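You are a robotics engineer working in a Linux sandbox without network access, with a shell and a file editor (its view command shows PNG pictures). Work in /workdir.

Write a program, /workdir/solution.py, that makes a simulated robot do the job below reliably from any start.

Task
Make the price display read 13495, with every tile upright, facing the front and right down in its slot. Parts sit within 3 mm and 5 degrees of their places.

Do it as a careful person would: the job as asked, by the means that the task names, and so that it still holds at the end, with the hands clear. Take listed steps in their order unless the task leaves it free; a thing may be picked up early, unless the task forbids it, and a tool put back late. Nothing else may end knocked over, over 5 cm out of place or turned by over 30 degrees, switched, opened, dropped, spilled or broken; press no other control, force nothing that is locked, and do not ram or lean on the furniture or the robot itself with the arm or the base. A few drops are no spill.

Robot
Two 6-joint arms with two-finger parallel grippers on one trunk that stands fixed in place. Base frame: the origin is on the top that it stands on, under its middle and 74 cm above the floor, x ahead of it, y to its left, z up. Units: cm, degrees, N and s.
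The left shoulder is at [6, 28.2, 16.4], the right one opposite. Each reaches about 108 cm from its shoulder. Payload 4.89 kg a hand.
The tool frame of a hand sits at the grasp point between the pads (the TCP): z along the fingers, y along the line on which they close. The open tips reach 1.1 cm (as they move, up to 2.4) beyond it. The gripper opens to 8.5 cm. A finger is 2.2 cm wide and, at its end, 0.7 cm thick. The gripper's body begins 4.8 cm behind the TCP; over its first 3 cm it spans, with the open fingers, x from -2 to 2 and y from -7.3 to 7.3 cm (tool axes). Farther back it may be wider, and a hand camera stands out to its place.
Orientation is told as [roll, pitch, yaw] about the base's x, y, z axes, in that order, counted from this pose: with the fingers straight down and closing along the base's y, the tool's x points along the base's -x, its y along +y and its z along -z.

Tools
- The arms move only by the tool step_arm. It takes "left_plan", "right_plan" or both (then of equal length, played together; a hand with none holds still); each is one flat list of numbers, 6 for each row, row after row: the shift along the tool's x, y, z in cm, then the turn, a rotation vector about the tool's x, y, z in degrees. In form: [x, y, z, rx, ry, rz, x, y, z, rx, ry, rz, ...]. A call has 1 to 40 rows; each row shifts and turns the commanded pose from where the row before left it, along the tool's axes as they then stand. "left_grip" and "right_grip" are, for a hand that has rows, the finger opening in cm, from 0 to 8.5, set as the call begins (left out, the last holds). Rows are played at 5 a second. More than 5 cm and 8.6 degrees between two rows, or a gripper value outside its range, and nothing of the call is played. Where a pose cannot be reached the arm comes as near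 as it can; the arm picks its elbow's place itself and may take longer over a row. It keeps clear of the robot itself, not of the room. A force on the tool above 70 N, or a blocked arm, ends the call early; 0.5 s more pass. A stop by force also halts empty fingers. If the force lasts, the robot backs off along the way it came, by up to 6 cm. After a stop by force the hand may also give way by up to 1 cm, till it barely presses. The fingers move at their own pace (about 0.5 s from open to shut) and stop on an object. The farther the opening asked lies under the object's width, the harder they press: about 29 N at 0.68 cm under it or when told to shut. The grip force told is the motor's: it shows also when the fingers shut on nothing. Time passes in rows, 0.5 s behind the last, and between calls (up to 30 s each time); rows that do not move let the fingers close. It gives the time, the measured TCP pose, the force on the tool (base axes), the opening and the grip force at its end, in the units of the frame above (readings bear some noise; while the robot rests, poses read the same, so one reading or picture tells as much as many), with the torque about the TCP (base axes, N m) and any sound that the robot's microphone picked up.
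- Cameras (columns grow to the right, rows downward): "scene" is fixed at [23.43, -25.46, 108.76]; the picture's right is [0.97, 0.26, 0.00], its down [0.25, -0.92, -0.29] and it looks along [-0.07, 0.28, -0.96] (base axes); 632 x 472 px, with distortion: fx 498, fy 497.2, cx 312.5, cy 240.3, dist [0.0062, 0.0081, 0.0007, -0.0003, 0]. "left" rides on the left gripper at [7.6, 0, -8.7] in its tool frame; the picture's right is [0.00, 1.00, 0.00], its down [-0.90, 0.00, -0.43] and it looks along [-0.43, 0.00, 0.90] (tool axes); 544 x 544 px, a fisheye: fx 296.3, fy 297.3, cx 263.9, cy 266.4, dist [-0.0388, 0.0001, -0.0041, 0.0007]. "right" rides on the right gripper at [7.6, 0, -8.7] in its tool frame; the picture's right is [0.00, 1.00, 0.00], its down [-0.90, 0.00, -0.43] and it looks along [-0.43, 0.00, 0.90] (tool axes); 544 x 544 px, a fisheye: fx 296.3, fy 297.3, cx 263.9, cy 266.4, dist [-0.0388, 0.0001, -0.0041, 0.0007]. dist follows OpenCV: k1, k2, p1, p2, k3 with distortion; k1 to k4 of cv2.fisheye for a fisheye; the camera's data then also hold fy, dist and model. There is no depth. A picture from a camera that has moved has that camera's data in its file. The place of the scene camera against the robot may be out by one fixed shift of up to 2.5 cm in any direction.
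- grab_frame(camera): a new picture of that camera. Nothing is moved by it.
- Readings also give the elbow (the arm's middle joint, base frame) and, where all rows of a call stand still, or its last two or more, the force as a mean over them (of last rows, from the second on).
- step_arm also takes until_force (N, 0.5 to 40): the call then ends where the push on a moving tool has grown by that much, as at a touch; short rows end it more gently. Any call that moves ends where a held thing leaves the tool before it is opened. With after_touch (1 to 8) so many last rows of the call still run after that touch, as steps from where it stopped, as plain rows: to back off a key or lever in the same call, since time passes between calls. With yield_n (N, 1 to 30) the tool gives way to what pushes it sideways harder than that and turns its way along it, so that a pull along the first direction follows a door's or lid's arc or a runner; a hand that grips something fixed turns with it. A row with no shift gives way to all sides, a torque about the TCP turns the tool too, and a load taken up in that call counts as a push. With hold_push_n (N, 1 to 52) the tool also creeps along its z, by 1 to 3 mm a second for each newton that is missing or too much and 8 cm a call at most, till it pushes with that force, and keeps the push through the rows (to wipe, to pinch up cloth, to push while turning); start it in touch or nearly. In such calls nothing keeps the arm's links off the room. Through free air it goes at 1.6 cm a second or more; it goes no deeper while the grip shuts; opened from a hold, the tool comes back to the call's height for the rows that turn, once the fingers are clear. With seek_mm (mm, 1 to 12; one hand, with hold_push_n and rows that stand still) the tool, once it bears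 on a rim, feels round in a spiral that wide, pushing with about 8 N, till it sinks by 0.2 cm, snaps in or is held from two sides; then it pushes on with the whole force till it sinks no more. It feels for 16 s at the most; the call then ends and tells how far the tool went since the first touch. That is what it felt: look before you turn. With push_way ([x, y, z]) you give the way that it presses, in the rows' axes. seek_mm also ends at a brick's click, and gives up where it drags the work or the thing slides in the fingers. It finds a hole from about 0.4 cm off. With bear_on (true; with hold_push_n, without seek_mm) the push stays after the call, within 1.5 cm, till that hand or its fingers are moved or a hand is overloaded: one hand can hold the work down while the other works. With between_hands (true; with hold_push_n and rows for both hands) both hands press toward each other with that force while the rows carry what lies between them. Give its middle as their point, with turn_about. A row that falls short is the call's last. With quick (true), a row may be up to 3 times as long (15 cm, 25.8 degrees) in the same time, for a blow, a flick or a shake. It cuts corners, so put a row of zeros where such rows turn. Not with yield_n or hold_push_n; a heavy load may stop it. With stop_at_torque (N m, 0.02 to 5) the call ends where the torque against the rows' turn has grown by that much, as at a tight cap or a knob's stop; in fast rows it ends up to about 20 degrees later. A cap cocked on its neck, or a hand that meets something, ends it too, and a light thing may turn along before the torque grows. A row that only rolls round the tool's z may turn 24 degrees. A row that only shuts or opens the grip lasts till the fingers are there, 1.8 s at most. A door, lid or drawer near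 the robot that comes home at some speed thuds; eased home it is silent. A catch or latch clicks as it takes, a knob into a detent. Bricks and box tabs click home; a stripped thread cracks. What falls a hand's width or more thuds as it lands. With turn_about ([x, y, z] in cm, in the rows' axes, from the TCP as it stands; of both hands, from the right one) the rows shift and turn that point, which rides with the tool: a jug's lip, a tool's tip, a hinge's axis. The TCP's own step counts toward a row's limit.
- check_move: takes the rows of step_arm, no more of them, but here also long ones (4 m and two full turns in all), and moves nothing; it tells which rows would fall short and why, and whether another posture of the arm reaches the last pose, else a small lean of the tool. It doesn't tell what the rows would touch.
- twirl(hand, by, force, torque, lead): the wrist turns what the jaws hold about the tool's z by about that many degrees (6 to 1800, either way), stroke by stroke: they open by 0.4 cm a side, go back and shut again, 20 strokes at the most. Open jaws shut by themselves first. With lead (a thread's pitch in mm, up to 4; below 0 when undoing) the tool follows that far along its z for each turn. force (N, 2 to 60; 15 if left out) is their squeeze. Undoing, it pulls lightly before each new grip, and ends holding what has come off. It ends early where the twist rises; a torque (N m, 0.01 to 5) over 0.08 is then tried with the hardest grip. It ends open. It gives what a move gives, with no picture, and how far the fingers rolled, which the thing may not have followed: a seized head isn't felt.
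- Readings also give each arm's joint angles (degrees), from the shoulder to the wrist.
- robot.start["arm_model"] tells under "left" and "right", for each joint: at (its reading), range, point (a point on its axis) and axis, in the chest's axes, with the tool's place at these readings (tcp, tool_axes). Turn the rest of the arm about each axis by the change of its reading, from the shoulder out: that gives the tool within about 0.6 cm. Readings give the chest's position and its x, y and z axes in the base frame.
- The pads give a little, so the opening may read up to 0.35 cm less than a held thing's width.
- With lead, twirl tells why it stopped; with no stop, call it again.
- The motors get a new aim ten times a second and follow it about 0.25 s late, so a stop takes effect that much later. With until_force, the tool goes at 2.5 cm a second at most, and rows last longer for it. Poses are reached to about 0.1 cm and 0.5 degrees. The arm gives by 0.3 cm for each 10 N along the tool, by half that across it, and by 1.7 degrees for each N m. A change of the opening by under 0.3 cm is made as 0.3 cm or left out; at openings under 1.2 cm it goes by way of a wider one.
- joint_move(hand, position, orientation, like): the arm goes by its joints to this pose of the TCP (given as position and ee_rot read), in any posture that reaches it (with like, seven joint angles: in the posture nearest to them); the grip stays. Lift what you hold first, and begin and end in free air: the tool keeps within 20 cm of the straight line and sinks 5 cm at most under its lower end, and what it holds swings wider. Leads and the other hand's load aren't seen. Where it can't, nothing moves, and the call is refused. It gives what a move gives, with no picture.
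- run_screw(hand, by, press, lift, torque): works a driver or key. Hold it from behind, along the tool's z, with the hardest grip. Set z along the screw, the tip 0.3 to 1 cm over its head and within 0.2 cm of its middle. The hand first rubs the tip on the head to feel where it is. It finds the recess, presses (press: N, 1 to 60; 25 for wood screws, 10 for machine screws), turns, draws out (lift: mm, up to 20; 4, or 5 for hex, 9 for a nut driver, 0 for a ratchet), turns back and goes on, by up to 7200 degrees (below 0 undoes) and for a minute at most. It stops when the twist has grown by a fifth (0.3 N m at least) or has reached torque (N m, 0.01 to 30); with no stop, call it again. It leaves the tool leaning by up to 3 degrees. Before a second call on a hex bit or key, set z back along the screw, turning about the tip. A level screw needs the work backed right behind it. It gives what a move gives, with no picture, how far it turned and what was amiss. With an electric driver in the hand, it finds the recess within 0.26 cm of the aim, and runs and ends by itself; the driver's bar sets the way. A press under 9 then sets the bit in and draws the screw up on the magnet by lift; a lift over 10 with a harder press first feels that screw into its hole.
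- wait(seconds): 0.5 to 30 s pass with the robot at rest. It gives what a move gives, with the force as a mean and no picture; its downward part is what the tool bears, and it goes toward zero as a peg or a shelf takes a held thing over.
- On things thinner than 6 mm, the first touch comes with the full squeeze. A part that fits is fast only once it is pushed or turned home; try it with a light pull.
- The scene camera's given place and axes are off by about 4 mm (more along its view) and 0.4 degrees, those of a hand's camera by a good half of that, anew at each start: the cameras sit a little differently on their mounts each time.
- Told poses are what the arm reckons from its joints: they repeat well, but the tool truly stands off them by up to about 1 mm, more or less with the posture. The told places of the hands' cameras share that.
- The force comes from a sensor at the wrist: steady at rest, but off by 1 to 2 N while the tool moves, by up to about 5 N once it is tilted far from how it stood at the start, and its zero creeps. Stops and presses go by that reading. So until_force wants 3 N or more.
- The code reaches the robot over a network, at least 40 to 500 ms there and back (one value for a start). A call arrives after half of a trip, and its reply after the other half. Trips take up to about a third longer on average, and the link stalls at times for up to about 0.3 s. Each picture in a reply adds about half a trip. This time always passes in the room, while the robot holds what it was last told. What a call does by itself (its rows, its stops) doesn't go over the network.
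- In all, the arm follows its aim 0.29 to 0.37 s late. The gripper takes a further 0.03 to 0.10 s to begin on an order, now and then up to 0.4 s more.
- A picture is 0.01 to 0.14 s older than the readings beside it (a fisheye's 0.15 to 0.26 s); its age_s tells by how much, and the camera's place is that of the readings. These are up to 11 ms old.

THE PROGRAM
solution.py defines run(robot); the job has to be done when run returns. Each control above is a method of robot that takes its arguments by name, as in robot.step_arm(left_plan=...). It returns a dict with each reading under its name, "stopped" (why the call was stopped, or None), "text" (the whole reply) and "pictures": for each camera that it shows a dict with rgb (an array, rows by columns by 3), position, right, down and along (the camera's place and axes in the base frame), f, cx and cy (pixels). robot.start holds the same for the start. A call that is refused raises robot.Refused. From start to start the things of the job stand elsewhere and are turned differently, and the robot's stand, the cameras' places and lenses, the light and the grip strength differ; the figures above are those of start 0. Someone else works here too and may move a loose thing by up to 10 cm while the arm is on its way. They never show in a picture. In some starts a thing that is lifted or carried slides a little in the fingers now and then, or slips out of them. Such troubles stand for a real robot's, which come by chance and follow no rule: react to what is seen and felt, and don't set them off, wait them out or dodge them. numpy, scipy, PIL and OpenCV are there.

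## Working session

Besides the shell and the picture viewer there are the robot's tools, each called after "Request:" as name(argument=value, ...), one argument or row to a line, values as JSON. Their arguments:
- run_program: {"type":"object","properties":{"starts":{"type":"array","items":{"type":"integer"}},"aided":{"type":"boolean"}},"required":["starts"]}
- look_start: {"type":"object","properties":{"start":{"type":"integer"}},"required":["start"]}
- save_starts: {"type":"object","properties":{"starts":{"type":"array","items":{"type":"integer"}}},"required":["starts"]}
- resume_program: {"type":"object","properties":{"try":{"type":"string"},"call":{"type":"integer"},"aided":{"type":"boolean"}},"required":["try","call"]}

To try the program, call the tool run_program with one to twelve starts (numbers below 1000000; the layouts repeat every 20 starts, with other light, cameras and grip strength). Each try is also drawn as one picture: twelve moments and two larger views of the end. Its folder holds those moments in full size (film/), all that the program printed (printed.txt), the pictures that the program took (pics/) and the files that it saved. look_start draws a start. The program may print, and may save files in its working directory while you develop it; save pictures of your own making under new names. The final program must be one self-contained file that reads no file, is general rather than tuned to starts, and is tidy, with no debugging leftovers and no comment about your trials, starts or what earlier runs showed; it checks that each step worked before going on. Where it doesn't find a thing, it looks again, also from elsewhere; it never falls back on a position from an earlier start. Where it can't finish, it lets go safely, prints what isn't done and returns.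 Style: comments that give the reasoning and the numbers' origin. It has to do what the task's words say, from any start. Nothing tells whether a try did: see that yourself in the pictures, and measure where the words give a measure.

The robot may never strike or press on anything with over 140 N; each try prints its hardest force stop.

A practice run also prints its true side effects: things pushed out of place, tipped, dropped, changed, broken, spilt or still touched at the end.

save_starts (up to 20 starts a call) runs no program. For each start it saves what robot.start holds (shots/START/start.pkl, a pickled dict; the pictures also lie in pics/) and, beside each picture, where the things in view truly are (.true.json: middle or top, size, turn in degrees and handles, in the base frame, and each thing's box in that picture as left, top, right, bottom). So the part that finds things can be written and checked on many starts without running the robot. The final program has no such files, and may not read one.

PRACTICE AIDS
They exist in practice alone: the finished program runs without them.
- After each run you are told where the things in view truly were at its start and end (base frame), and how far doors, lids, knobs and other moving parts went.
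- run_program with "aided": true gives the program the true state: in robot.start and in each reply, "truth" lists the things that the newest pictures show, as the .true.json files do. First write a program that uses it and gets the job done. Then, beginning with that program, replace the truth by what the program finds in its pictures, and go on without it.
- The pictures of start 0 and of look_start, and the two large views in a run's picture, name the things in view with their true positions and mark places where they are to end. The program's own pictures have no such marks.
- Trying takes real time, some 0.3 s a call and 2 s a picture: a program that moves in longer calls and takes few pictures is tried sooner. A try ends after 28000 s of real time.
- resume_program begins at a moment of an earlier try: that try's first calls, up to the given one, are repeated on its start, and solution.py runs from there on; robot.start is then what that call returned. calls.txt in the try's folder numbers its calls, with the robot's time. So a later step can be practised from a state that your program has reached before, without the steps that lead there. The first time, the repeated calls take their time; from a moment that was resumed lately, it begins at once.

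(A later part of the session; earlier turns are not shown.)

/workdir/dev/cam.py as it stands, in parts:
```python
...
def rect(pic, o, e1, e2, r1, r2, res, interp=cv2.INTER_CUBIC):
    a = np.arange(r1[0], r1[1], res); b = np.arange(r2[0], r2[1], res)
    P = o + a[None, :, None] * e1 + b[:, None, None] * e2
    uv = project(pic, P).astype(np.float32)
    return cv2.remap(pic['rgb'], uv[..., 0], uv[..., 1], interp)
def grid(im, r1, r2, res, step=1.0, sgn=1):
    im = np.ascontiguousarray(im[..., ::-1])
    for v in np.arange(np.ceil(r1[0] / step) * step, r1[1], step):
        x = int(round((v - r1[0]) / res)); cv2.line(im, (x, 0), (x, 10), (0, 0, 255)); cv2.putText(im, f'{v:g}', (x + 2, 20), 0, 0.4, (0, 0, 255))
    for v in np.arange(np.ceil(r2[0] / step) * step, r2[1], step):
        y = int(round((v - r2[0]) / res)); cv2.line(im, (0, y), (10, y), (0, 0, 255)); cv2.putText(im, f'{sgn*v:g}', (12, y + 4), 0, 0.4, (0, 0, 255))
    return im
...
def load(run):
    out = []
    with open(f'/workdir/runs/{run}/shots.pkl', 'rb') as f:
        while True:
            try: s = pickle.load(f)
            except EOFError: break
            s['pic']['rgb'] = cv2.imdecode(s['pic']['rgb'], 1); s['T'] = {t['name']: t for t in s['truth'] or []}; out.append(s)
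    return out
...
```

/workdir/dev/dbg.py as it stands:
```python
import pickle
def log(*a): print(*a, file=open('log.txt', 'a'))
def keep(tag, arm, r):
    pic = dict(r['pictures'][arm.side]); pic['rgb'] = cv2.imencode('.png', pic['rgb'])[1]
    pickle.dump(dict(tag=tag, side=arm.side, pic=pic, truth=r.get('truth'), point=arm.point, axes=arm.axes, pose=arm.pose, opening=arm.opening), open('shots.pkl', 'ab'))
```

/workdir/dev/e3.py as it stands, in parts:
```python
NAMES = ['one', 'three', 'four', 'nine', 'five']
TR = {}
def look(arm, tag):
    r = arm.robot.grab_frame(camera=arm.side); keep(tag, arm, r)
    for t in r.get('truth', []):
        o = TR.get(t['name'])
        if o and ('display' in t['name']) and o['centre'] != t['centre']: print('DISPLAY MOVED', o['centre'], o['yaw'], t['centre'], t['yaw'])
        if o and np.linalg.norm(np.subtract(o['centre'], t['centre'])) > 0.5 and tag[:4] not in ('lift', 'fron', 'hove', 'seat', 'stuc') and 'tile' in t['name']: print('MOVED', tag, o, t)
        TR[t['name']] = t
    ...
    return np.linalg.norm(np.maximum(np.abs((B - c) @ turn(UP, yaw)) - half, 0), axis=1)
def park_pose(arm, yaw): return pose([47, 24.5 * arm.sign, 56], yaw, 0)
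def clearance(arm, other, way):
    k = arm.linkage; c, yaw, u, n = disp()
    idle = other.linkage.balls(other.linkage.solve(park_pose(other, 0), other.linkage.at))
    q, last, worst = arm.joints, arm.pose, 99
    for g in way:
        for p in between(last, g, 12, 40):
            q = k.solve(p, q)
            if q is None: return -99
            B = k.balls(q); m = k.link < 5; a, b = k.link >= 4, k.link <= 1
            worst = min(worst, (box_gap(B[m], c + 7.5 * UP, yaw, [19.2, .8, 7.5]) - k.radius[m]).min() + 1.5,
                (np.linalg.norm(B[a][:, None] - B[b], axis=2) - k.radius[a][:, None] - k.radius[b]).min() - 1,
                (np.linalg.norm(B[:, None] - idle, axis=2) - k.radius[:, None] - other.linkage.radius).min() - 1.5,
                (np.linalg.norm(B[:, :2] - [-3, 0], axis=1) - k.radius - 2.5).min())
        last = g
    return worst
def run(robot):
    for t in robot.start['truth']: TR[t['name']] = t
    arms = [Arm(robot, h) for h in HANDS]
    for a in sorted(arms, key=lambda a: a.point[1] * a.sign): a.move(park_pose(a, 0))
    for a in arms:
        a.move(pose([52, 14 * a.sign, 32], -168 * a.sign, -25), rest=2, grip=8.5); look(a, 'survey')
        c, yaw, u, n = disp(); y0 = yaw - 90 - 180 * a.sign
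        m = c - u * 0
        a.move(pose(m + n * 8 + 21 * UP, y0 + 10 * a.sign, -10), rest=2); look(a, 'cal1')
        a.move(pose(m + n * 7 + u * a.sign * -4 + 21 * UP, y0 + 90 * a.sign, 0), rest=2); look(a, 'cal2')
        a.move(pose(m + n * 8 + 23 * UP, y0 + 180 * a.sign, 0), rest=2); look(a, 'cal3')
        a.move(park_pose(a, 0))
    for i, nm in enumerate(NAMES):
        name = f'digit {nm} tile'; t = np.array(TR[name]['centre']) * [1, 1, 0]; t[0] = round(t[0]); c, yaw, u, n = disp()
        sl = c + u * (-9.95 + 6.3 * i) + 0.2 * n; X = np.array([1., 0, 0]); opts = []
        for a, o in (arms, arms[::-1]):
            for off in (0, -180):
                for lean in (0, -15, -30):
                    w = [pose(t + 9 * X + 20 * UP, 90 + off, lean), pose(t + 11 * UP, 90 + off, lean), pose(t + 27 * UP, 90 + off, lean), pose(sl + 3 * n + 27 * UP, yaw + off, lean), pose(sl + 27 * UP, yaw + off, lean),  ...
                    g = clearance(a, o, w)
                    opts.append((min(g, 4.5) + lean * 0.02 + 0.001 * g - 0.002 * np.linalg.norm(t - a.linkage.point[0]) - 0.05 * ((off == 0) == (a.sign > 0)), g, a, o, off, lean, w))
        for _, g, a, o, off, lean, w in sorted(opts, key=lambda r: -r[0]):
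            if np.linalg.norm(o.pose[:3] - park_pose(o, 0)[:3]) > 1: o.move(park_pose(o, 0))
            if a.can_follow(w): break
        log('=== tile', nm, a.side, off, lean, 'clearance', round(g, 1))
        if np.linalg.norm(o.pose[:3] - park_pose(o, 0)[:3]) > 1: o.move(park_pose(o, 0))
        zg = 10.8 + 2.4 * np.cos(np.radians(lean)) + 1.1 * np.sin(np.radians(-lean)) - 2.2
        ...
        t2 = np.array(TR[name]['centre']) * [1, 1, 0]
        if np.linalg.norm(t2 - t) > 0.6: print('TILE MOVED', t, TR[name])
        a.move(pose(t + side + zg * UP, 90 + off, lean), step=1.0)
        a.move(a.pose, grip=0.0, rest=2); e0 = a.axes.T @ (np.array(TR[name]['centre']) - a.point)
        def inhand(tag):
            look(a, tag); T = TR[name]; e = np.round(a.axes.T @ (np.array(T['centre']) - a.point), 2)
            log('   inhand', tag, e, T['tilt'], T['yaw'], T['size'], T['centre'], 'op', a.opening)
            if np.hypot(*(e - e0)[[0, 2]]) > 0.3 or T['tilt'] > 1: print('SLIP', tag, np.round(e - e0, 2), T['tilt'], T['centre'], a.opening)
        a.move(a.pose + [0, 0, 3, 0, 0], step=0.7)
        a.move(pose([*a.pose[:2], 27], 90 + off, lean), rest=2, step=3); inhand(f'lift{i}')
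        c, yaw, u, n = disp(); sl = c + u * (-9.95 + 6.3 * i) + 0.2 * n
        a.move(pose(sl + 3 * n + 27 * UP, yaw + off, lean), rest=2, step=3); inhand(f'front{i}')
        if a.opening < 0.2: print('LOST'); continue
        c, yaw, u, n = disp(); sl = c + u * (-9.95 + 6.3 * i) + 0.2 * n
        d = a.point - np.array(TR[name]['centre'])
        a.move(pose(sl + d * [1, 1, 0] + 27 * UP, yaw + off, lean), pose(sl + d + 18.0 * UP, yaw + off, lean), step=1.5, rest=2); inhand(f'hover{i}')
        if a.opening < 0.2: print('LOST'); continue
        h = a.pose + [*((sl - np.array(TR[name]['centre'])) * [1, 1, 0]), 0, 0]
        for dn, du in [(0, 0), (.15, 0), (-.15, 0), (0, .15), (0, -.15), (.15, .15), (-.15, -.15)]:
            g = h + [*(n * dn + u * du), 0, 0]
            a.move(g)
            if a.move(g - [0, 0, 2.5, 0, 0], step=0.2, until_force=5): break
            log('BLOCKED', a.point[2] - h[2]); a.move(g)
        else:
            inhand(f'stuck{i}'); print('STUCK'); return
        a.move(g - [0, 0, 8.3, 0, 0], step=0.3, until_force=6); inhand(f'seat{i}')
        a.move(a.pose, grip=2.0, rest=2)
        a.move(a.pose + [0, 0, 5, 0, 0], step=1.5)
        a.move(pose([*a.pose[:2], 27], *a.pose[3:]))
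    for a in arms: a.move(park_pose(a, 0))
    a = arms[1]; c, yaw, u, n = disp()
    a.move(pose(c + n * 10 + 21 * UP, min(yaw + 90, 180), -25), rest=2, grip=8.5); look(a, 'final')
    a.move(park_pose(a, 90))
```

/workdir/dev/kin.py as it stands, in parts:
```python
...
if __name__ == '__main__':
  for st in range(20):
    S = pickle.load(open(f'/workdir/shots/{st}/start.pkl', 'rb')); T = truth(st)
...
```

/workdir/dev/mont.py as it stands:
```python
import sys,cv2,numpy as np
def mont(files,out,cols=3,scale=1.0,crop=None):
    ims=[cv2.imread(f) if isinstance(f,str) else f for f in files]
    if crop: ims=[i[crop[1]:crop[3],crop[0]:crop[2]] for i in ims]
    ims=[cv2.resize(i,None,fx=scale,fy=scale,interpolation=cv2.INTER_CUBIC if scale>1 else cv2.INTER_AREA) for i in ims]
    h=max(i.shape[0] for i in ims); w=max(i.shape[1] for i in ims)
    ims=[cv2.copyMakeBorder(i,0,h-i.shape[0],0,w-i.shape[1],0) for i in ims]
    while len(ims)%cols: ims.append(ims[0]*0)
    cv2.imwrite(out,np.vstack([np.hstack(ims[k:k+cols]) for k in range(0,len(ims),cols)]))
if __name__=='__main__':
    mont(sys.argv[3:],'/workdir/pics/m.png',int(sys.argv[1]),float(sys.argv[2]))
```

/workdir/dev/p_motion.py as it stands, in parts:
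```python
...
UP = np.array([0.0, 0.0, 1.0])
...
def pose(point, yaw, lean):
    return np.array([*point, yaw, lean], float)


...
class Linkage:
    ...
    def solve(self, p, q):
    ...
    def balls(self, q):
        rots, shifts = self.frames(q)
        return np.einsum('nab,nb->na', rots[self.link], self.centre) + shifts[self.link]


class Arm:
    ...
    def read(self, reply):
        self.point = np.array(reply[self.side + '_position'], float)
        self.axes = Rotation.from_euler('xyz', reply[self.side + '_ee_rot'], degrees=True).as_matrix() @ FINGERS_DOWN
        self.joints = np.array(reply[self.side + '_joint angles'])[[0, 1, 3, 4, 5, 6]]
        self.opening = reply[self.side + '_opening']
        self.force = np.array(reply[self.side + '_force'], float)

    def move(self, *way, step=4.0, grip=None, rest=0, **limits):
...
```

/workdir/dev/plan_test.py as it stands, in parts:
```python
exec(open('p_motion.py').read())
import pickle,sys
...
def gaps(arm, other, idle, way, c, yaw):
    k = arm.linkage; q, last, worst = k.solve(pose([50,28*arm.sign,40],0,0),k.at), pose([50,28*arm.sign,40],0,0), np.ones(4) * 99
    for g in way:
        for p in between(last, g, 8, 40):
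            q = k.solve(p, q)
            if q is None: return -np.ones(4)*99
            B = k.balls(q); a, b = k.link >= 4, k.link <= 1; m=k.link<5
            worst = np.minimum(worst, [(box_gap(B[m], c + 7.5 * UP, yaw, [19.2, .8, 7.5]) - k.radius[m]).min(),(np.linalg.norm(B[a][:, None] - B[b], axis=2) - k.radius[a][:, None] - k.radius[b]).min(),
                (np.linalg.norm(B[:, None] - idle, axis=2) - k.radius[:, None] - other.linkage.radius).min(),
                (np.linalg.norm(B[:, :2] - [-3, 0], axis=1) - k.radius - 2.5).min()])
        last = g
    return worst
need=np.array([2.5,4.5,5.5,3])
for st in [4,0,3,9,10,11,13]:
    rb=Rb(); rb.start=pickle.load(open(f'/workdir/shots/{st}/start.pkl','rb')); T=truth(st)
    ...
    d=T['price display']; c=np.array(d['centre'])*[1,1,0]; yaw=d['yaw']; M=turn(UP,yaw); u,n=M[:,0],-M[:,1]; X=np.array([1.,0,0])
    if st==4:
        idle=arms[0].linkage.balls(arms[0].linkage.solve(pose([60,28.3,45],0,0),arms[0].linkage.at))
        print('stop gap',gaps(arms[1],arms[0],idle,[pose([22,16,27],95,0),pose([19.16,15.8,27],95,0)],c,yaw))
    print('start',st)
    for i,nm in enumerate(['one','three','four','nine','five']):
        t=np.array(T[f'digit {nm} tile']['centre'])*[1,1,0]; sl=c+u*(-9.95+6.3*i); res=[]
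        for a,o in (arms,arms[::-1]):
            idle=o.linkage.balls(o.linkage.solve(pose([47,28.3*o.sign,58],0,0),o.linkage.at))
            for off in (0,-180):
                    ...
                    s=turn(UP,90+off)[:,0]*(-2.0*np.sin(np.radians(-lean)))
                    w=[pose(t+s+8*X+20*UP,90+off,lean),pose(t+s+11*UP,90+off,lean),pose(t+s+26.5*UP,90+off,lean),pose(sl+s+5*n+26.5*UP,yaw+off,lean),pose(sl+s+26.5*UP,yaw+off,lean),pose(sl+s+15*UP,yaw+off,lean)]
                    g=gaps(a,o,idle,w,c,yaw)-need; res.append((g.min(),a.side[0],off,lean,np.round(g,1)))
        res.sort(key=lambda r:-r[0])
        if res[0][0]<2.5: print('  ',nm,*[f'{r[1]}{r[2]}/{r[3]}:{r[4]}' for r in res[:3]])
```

View /workdir/pics/m.png

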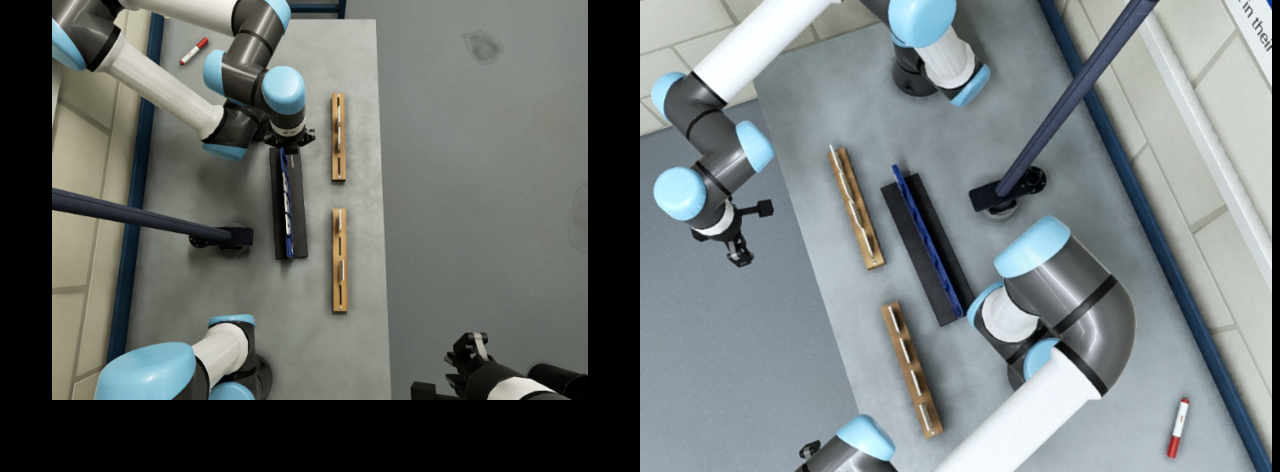

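```bash
cd /workdir/dev; python3 - <<'E'
from cam import *; from mont import mont
from kin import truth
exec(open('p_motion.py').read())
S=pickle.load(open('/workdir/shots/4/start.pkl','rb')); k=Linkage(S,'left')
q=k.solve(pose([40,25,30],-85,0),k.at); q=k.solve(pose([19.74,21.28,26.87],-85.6,0),q); B=k.balls(q); i=np.argmin(B[:,0]-k.radius); print(q,B[i],k.radius[i])
ims=[]
for s in [4,13,10,11,18,5]:
    S=pickle.load(open(f'/workdir/shots/{s}/start.pkl','rb'))
    r1=(-70,70);r2=(-90,90)
    im=grid(rect(S['pictures']['scene'],np.zeros(3),np.array([1.,0,0]),np.array([0,-1.,0]),r1,r2,0.3),r1,r2,0.3,20,-1); cv2.putText(im,str(s),(200,50),0,1,(0,255,255)); ims.append(im)
mont(ims,'../pics/m.png',3,1)
E
```

```text
[ 23.93308858 -41.42381573 127.36219413  85.93528952  89.99944225
 -61.66708296] [-26.11863264  38.99377755  48.28998632] 6.0
```

View /workdir/pics/m.png

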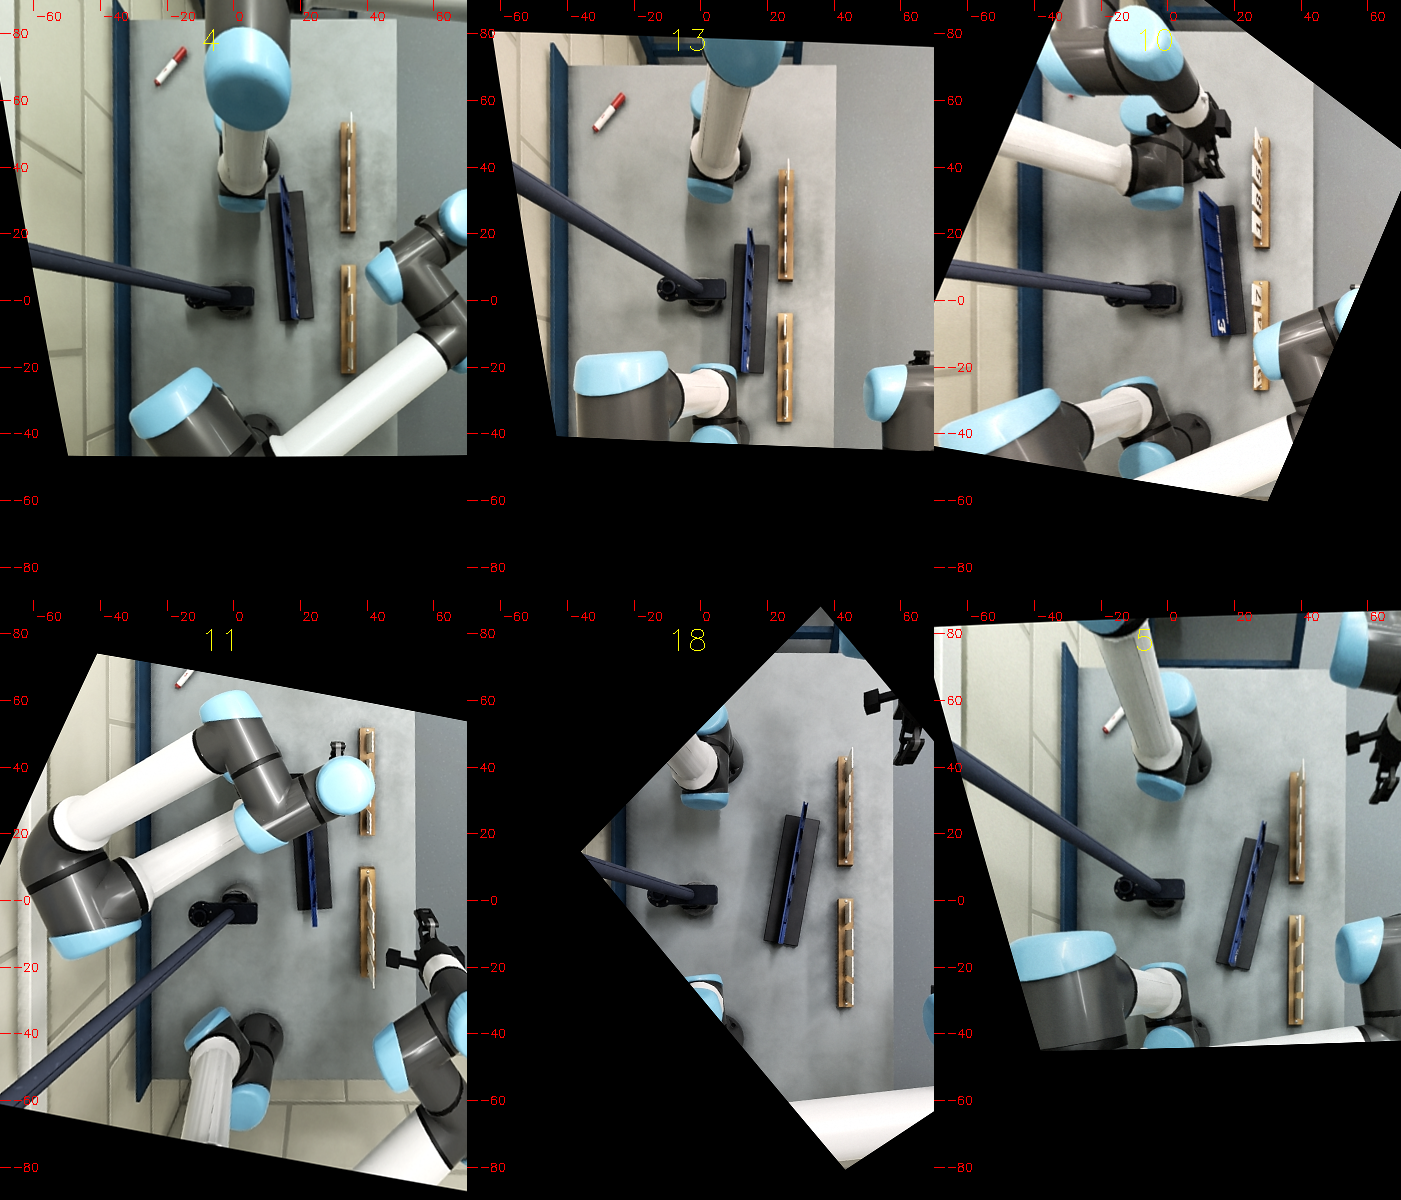

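```bash
cd /workdir/dev
python3 - <<'E'
s=open('plan_test.py').read()
s=s.replace("np.ones(4)","np.ones(6)").replace("- k.radius - 2.5).min()])","- k.radius - 2.5).min(), (B[:,0]-k.radius).min()-(RX-65.5), 70-(np.abs(B[:,1]-RY)+k.radius)[k.link>1].max()])")
s=s.replace("need=np.array([2.5,4.5,5.5,3])","need=np.array([1.0,4.0,4.5,2.5,2,0])").replace("[4,0,3,9,10,11,13]","range(20)").replace("if st==4:","RX=round(T['digit one tile']['centre'][0]); RY=T['digit one tile']['centre'][1]-9.7\n    if 0:")
s=s.replace("pose([47,28.3*o.sign,58]","pose([47,24.5*o.sign,56]").replace("[50,28*arm.sign,40]","[47,24.5*arm.sign,56]").replace("sl+s+5*n","sl+s+3*n").replace("res[0][0]<2.5","res[0][0]<1.5").replace("    print('start',st)\n","").replace("print('  ',nm","print(st,nm").replace("res[:3]","res[:2]")
open('plan_test.py','w').write(s)
E
python3 plan_test.py
```

```text
0 five l0/-30:[ 1.1 12.  19.6  7.6  8.6 16.6] l0/-15:[ 0.9  9.5 22.9 11.4  3.2 11.6]
4 three r0/-30:[ 6.8 13.4 -1.4  1.9 12.4  1.5] l0/-30:[-1.4  4.4 12.7  6.2  5.7 29.8]
4 nine l0/-30:[ 3.3 10.3  0.1  2.7  7.2 19.1] l0/-15:[ 3.4  7.2 -0.1  5.   1.4 22.2]
9 three r0/-30:[ 6.8  8.9  3.2  1.3 12.6  0.9] l0/-30:[-0.4  3.2  7.2  4.9  8.  23.8]
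9 five l0/-30:[ 1.3  7.  22.5  9.5  9.  19.4] l0/-15:[ 0.3  5.2 26.  13.7  4.5 15.8]
10 three r0/-30:[ 6.8 10.2  3.2  1.3 14.   2.8] l0/-30:[ 0.9  3.2  9.4  6.8  8.3 24.1]
11 nine r0/-30:[6.8 9.3 1.4 9.9 7.7 3.6] r0/-15:[ 8.2 11.8  1.   8.5  9.1  4.1]
11 five r0/-30:[ 6.8 23.7 -0.1  5.   9.7  7.4] l0/-30:[ 6.8  4.5 33.5 15.4 -4.1 26.7]
12 five r0/-30:[ 6.8 22.1  1.3  8.8  6.1 17.4] l0/-30:[ 6.8 14.6 23.8 15.3  0.7 20.6]
19 five r0/-30:[ 6.8 21.3  1.3  8.8  6.1 17.4] l0/-30:[ 6.8 15.6 23.7 14.8  1.  20.6]
```

```bash
cd /workdir/dev; python3 - <<'E'
s=open('plan_test.py').read()
s=s.replace("70-(np.abs(B[:,1]-RY)+k.radius)[k.link>1].max()","70-((B[:,1]-RY)+k.radius)[k.link>1].max()")
s=s.replace("o.linkage.solve(pose([47,24.5*o.sign,56],0,0),o.linkage.at)","o.linkage.solve(pose([PX,PY*o.sign,PZ],0,PL),o.linkage.solve(pose([50,24.5*o.sign,56],0,-30),o.linkage.at))")
s=s.replace("need=","PX,PY,PZ,PL=map(float,sys.argv[1:])\nneed=").replace("range(20)","[0,3,4,9,10,11,12,13,19]").replace("res[0][0]<1.5","res[0][0]<2")
open('plan_test.py','w').write(s)
E
python3 plan_test.py 60 24.5 72 -70
```

```text
0 five l0/-30:[ 1.1 12.  20.9  7.6  8.6 16.6] l0/-15:[ 0.9  9.5 23.1 11.4  3.2 11.6]
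4 three r0/-30:[ 6.8 13.4  3.8  1.9 12.4 37.3] l0/-30:[-1.4  4.4 13.5  6.2  5.7 29.8]
4 five l0/-30:[ 1.6  4.  30.1 13.7  1.8 22.6] r0/-30:[ 6.8 23.2 -4.2  3.4 14.3 44.8]
9 three r0/-30:[ 6.8  8.9  4.8  1.3 12.6 37.3] r0/-15:[ 8.2 14.2  1.7 -0.1 15.8 36.4]
9 five l0/-30:[ 1.3  7.  23.9  9.5  9.  19.4] l0/-15:[ 0.3  5.2 26.2 13.7  4.5 15.8]
10 three r0/-30:[ 6.8 10.2  4.8  1.3 14.  37.3] l0/-30:[ 0.9  3.2  9.9  6.8  8.3 24.1]
11 nine r0/-30:[ 6.8  9.3  1.8  9.9  7.7 58.8] r0/-15:[ 8.2 11.8  1.4  8.5  9.1 57.9]
11 five r0/-30:[ 6.8 23.7  0.5  5.   9.7 44.8] r0/-15:[ 8.2 23.7  0.4  3.1  9.3 43.9]
```

```bash
cd /workdir/dev; python3 - <<'E'
from cam import *; from mont import mont
ims=[]
for st,tag in [(0,'front1'),(0,'hover1'),(1,'front0'),(1,'hover0'),(2,'front1'),(2,'hover1'),(3,'front2'),(3,'hover2'),(5,'hover4'),(6,'hover3'),(7,'hover0'),(9,'hover0')]:
    s=[s for s in load(f'007_start{st}') if s['tag']==tag][0]
    im=cv2.resize(s['pic']['rgb'][130:440,245:285,::-1],None,fx=3.6,fy=3.6,interpolation=cv2.INTER_CUBIC)
    cv2.putText(im,f"{st} {tag} {s['pose'][4]:.0f}",(2,15),0,0.5,(0,255,255)); ims.append(im)
mont(ims,'../pics/m.png',12,1)
E
```

```text
(no output)
```

View /workdir/pics/m.png

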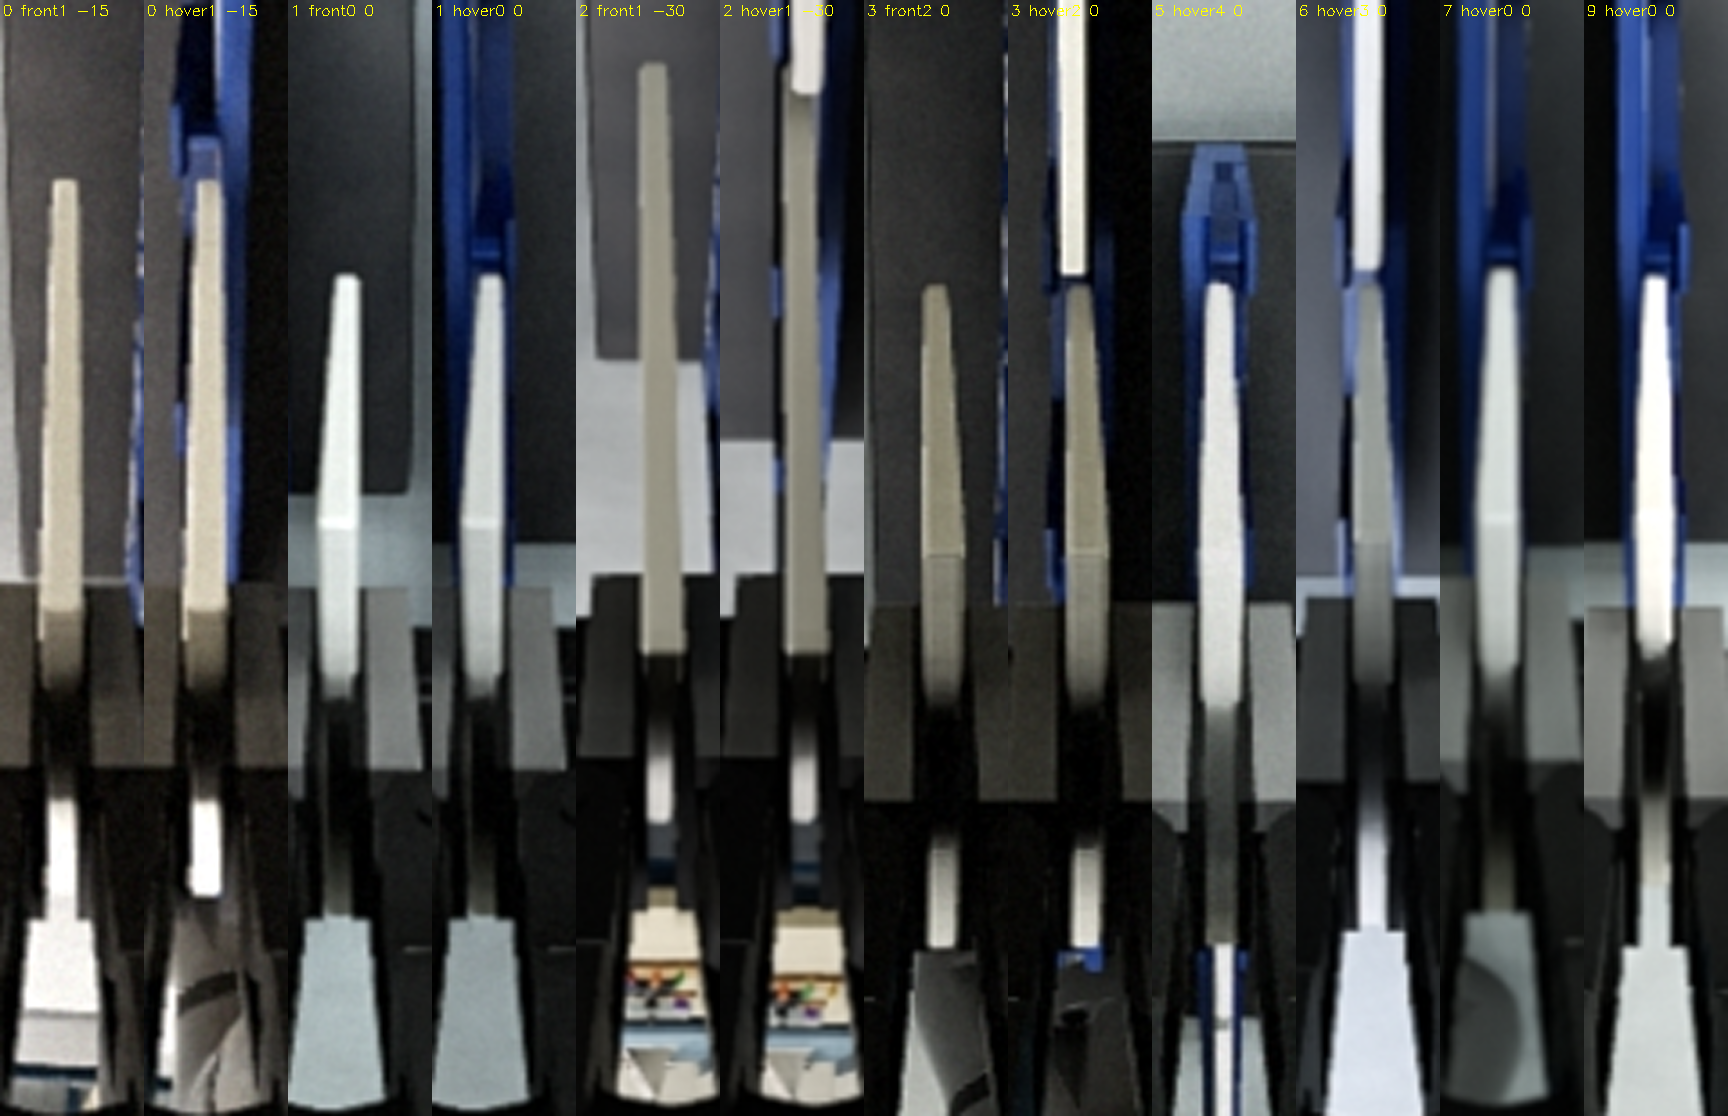

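```bash
cd /workdir/dev; python3 - <<'E'
s=open('e3.py').read()
s=s.replace("def park_pose(arm, yaw): return pose([47, 24.5 * arm.sign, 56], yaw, 0)","def park_pose(arm, yaw): return pose([56, 24.5 * arm.sign, 70], yaw, -70)\nRACK = []")
s=s.replace("other.linkage.solve(park_pose(other, 0), other.linkage.at)","other.linkage.solve(park_pose(other, 0), other.linkage.solve(pose([50, 24.5 * other.sign, 56], 0, -30), other.linkage.at))")
s=s.replace("- k.radius - 2.5).min())","- k.radius - 2.5).min(), (B[:, 0] - k.radius).min() - (RACK[0] - 65.5) + 0.5)")
s=s.replace("    arms = [Arm","    RACK.append(round(TR['digit one tile']['centre'][0]))\n    arms = [Arm")
s=s.replace("    for i, nm in enumerate(NAMES):\n","    todo = list(enumerate(NAMES)); tries = 0\n    while todo and tries < 8:\n        i, nm = todo.pop(0); tries += 1\n")
s=s.replace("- 2.2\n","- 3.3\n").replace("+ 27 * UP","+ 26 * UP").replace(", 27], ",", 26], ")
s=s.replace("""        a.move(a.pose + [0, 0, 3, 0, 0], step=0.7)
        a.move(pose([*a.pose[:2], 26], 90 + off, lean), rest=2, step=3); inhand(f'lift{i}')
""","""        def lost():
            if a.opening > 0.2: return False
            z = a.point.copy(); a.move(pose(t + 9 * X + 26 * UP, 90 + off, lean), rest=2, grip=8.5); look(a, 'lost'); T = TR[name]
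            print('LOST', nm, 'tcp', z, T['centre'], T['size'], T['yaw'], T['tilt'], T['foot_top_z'])
            if T['tilt'] < 10 and abs(T['centre'][2] - 5.8) < 0.5: todo.insert(0, (i, nm))
            return True
        a.move(pose([*a.pose[:2], 26], 90 + off, lean), rest=2, step=1.5); inhand(f'lift{i}')
        if lost(): continue
""")
s=s.replace("if a.opening < 0.2: print('LOST'); continue","if lost(): continue")
s=s.replace("a.move(g - [0, 0, 8.3, 0, 0], step=0.3, until_force=6)","a.move(pose([*g[:2], zg + 3.3 + 1.6 + 0.25], *g[3:]), step=0.3, until_force=8)")
s=s.replace("or T['tilt'] > 1: print('SLIP', tag, np.round(e - e0, 2), T['tilt'], T['centre'], a.opening)","and a.opening > 0.2: print('slide', tag, np.round(e - e0, 1)[[0, 2]], T['tilt'], lean); e0[:] = e")
s=s.replace("and 'tile' in t['name']: print('MOVED', tag, o, t)","and 'tile' in t['name'] and o['centre'][2] < 6: print('MOVED', tag, t['name'], o['centre'], t['centre'])")
s=s.replace("for a in sorted(arms, key=lambda a: a.point[1] * a.sign): a.move(park_pose(a, 0))","for a in sorted(arms, key=lambda a: a.point[1] * a.sign): a.move(pose([52, 24.5 * a.sign, 45], 0, 0), park_pose(a, 0))")
open('e3.py','w').write(s)
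E
cat p_motion.py dbg.py e3.py > ../solution.py
```

```text
(no output)
```

Request:
run_program(
  starts=[0,1,4,10,11,12,13,14],
  aided=true,
)

```text
start 0: the program ran to its end; ended at 215 s after 126 calls; force stops 0; side effects: none; picture: runs/008_start0/film.png
truly, at the start (base frame, cm): price display middle [15.5, 3.9, 6.2], turned 98.0 degrees; digit one tile middle [33.8, 14.7, 5.8], turned 90.0 degrees; digit three tile middle [34.2, 37.2, 5.8], turned 90.0 degrees; digit four tile middle [34.2, -12.3, 5.8], turned 90.0 degrees; digit nine tile middle [34.2, -27.3, 5.8], turned 90.0 degrees; digit five tile middle [33.8, 29.7, 5.8], turned 90.0 degrees; digit eight tile middle [33.8, 22.2, 5.8], turned 90.0 degrees; digit two tile middle [34.2, -19.8, 5.8], turned 90.0 degrees; digit seven tile middle [33.8, -4.7, 5.8], turned 90.0 degrees
truly, at the end (base frame, cm): price display middle [15.5, 3.8, 6.2], turned 98.0 degrees; digit one tile middle [17.1, -6.0, 10.0], turned 98.0 degrees; digit three tile middle [16.3, 0.2, 10.0], turned 98.0 degrees; digit four tile middle [15.4, 6.5, 10.0], turned 98.0 degrees; digit nine tile middle [14.6, 12.7, 10.0], turned 98.0 degrees; digit five tile middle [13.6, 19.0, 10.0], turned 98.0 degrees
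DISPLAY MOVED [15.5, 3.9, 6.2] 98.0 [15.5, 3.8, 6.2] 98.0
slide front1 [0.2 1. ] 1 -15

start 1: the program ran to its end; ended at 234 s after 127 calls; force stops 0; side effects: none; picture: runs/008_start1/film.png
truly, at the start (base frame, cm): price display middle [23.6, 7.0, 6.2], turned 91.0 degrees; digit one tile middle [33.8, 19.7, 5.8], turned 90.0 degrees; digit three tile middle [34.2, 42.2, 5.8], turned 90.0 degrees; digit four tile middle [34.2, -7.3, 5.8], turned 90.0 degrees; digit nine tile middle [34.2, -22.3, 5.8], turned 90.0 degrees; digit five tile middle [33.8, 34.7, 5.8], turned 90.0 degrees; digit two tile middle [34.2, -14.8, 5.8], turned 90.0 degrees; digit seven tile middle [33.8, 0.3, 5.8], turned 90.0 degrees; digit eight tile middle [33.8, 27.2, 5.8], turned 90.0 degrees
truly, at the end (base frame, cm): price display middle [23.6, 7.0, 6.2], turned 91.0 degrees; digit one tile middle [24.0, -3.0, 10.0], turned 91.0 degrees; digit three tile middle [23.9, 3.3, 10.0], turned 91.0 degrees; digit four tile middle [23.7, 9.6, 10.0], turned 91.0 degrees; digit nine tile middle [23.6, 16.0, 10.0], turned 91.0 degrees; digit five tile middle [23.5, 22.3, 10.0], turned 91.0 degrees
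slide lift2 [-0.   2.9] 0 0

start 4: the program ran to its end; ended at 240 s after 127 calls; force stops 0; side effects: none; picture: runs/008_start4/film.png
truly, at the start (base frame, cm): price display middle [16.9, 13.1, 6.2], turned 95.0 degrees; digit one tile middle [33.8, 24.7, 5.8], turned 90.0 degrees; digit three tile middle [34.2, 47.2, 5.8], turned 90.0 degrees; digit four tile middle [34.2, -2.3, 5.8], turned 90.0 degrees; digit nine tile middle [34.2, -17.3, 5.8], turned 90.0 degrees; digit five tile middle [33.8, 39.7, 5.8], turned 90.0 degrees; digit seven tile middle [33.8, 5.3, 5.8], turned 90.0 degrees; digit two tile middle [34.2, -9.8, 5.8], turned 90.0 degrees; digit eight tile middle [33.8, 32.2, 5.8], turned 90.0 degrees
truly, at the end (base frame, cm): price display middle [16.9, 13.1, 6.2], turned 95.0 degrees; digit one tile middle [18.0, 3.1, 10.0], turned 95.0 degrees; digit three tile middle [17.5, 9.4, 10.0], turned 95.0 degrees; digit four tile middle [16.9, 15.7, 10.0], turned 95.0 degrees; digit nine tile middle [16.5, 22.1, 10.0], turned 95.0 degrees; digit five tile middle [15.9, 28.4, 10.0], turned 95.0 degrees
DISPLAY MOVED [16.9, 13.1, 6.2] 95.0 [17.0, 13.1, 6.2] 95.0
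DISPLAY MOVED [17.0, 13.1, 6.2] 95.0 [16.9, 13.1, 6.2] 95.0

start 10: the program ran to its end; ended at 247 s after 127 calls; force stops 0; side effects: none; picture: runs/008_start10/film.png
truly, at the start (base frame, cm): price display middle [17.2, 8.1, 6.2], turned 96.0 degrees; digit one tile middle [28.8, 19.8, 5.8], turned 90.0 degrees; digit three tile middle [29.2, 42.3, 5.8], turned 90.0 degrees; digit four tile middle [29.2, -7.2, 5.8], turned 90.0 degrees; digit nine tile middle [29.2, -22.2, 5.8], turned 90.0 degrees; digit five tile middle [28.8, 34.8, 5.8], turned 90.0 degrees; digit eight tile middle [28.8, 27.3, 5.8], turned 90.0 degrees; digit two tile middle [29.2, -14.7, 5.8], turned 90.0 degrees; digit seven tile middle [28.8, 0.3, 5.8], turned 90.0 degrees
truly, at the end (base frame, cm): price display middle [17.3, 8.1, 6.2], turned 95.0 degrees; digit one tile middle [18.5, -1.8, 10.0], turned 95.0 degrees; digit three tile middle [17.9, 4.4, 10.0], turned 95.0 degrees; digit four tile middle [17.4, 10.7, 10.0], turned 95.0 degrees; digit nine tile middle [16.8, 17.0, 10.0], turned 95.0 degrees; digit five tile middle [16.2, 23.4, 10.0], turned 95.0 degrees
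DISPLAY MOVED [17.2, 8.1, 6.2] 96.0 [17.5, 8.2, 6.4] 95.0
DISPLAY MOVED [17.5, 8.2, 6.4] 95.0 [17.3, 8.1, 6.2] 95.0

start 11: the program ran to its end; ended at 229 s after 141 calls; force stops 0; side effects: none; picture: runs/008_start11/film.png
truly, at the start (base frame, cm): price display middle [22.1, 16.6, 6.2], turned 93.0 degrees; digit one tile middle [38.8, 24.7, 5.8], turned 90.0 degrees; digit three tile middle [39.2, 47.2, 5.8], turned 90.0 degrees; digit four tile middle [39.2, -2.3, 5.8], turned 90.0 degrees; digit nine tile middle [39.2, -17.3, 5.8], turned 90.0 degrees; digit five tile middle [38.8, 39.7, 5.8], turned 90.0 degrees; digit seven tile middle [38.8, 5.3, 5.8], turned 90.0 degrees; digit two tile middle [39.2, -9.8, 5.8], turned 90.0 degrees; digit eight tile middle [38.8, 32.2, 5.8], turned 90.0 degrees
truly, at the end (base frame, cm): price display middle [22.1, 16.6, 6.2], turned 93.0 degrees; digit one tile middle [22.9, 6.6, 10.0], turned 93.0 degrees; digit three tile middle [22.5, 12.9, 10.0], turned 93.0 degrees; digit four tile middle [22.2, 19.2, 10.0], turned 93.0 degrees; digit nine tile middle [28.3, -6.3, 0.2], turned 83.0 degrees; digit five tile middle [21.4, 31.8, 10.0], turned 93.0 degrees
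slide front1 [0.3 0.6] 0 -30
slide front2 [-0.1  0.7] 0 0
LOST nine tcp [33.28  0.23 26.04] [28.3, -6.3, 0.2] [5.7, 0.4, 10.0] 83.0 90 [0.0, 0.4]
LOST five tcp [38.99 39.23 19.05] [39.0, 39.8, 5.8] [5.7, 0.4, 10.0] 90.0 0 [0.8, 10.8]
LOST five tcp [38.89 39.23 19.46] [39.0, 39.7, 5.8] [5.7, 0.4, 10.0] 90.0 0 [0.8, 10.8]

start 12: the program ran to its end; ended at 219 s after 126 calls; force stops 0; side effects: none; picture: runs/008_start12/film.png
truly, at the start (base frame, cm): price display middle [26.2, 7.1, 6.2], turned 75.0 degrees; digit one tile middle [43.8, 14.7, 5.8], turned 90.0 degrees; digit three tile middle [44.2, 37.2, 5.8], turned 90.0 degrees; digit four tile middle [44.2, -12.3, 5.8], turned 90.0 degrees; digit nine tile middle [44.2, -27.3, 5.8], turned 90.0 degrees; digit five tile middle [43.8, 29.7, 5.8], turned 90.0 degrees; digit eight tile middle [43.8, 22.2, 5.8], turned 90.0 degrees; digit two tile middle [44.2, -19.8, 5.8], turned 90.0 degrees; digit seven tile middle [43.8, -4.7, 5.8], turned 90.0 degrees
truly, at the end (base frame, cm): price display middle [26.2, 7.1, 6.2], turned 75.0 degrees; digit one tile middle [23.9, -2.6, 10.0], turned 75.0 degrees; digit three tile middle [25.5, 3.5, 10.0], turned 75.0 degrees; digit four tile middle [27.1, 9.6, 10.0], turned 75.0 degrees; digit nine tile middle [28.7, 15.7, 10.0], turned 75.0 degrees; digit five tile middle [30.4, 21.8, 10.0], turned 75.0 degrees

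start 13: the program ran to its end; ended at 220 s after 127 calls; force stops 0; side effects: none; picture: runs/008_start13/film.png
truly, at the start (base frame, cm): price display middle [13.2, -3.4, 6.2], turned 88.0 degrees; digit one tile middle [23.8, 9.7, 5.8], turned 90.0 degrees; digit three tile middle [24.2, 32.2, 5.8], turned 90.0 degrees; digit four tile middle [24.2, -17.3, 5.8], turned 90.0 degrees; digit nine tile middle [24.2, -32.3, 5.8], turned 90.0 degrees; digit five tile middle [23.8, 24.7, 5.8], turned 90.0 degrees; digit two tile middle [24.2, -24.8, 5.8], turned 90.0 degrees; digit seven tile middle [23.8, -9.7, 5.8], turned 90.0 degrees
truly, at the end (base frame, cm): price display middle [13.4, -3.3, 6.2], turned 88.0 degrees; digit one tile middle [13.3, -13.3, 10.0], turned 88.0 degrees; digit three tile middle [13.5, -7.0, 10.0], turned 88.0 degrees; digit four tile middle [13.7, -0.8, 10.0], turned 88.0 degrees; digit nine tile middle [13.9, 5.6, 10.0], turned 88.0 degrees; digit five tile middle [14.1, 11.9, 10.0], turned 88.0 degrees
DISPLAY MOVED [13.2, -3.4, 6.2] 88.0 [13.3, -3.4, 6.2] 88.0
DISPLAY MOVED [13.3, -3.4, 6.2] 88.0 [13.3, -3.3, 6.2] 88.0
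slide front0 [0.1 0.4] 0 0
slide front2 [-0.1  1.2] 0 0
slide lift3 [0.1 0.4] 0 -15
DISPLAY MOVED [13.3, -3.3, 6.2] 88.0 [13.4, -3.3, 6.2] 88.0

start 14: the program ran to its end; ended at 257 s after 139 calls; force stops 0; side effects: none; picture: runs/008_start14/film.png
truly, at the start (base frame, cm): price display middle [19.7, 5.7, 6.2], turned 88.0 degrees; digit one tile middle [33.8, 19.7, 5.8], turned 90.0 degrees; digit three tile middle [34.2, 42.2, 5.8], turned 90.0 degrees; digit four tile middle [34.2, -7.3, 5.8], turned 90.0 degrees; digit nine tile middle [34.2, -22.3, 5.8], turned 90.0 degrees; digit five tile middle [33.8, 34.7, 5.8], turned 90.0 degrees; digit two tile middle [34.2, -14.8, 5.8], turned 90.0 degrees; digit seven tile middle [33.8, 0.3, 5.8], turned 90.0 degrees; digit eight tile middle [33.8, 27.2, 5.8], turned 90.0 degrees
truly, at the end (base frame, cm): price display middle [19.7, 5.7, 6.2], turned 88.0 degrees; digit one tile middle [19.6, -4.4, 10.0], turned 88.0 degrees; digit three tile middle [19.8, 2.0, 10.0], turned 88.0 degrees; digit four tile middle [20.0, 8.3, 10.0], turned 88.0 degrees; digit nine tile middle [20.2, 14.6, 10.0], turned 88.0 degrees; digit five tile middle [20.4, 20.8, 10.0], turned 88.0 degrees
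```

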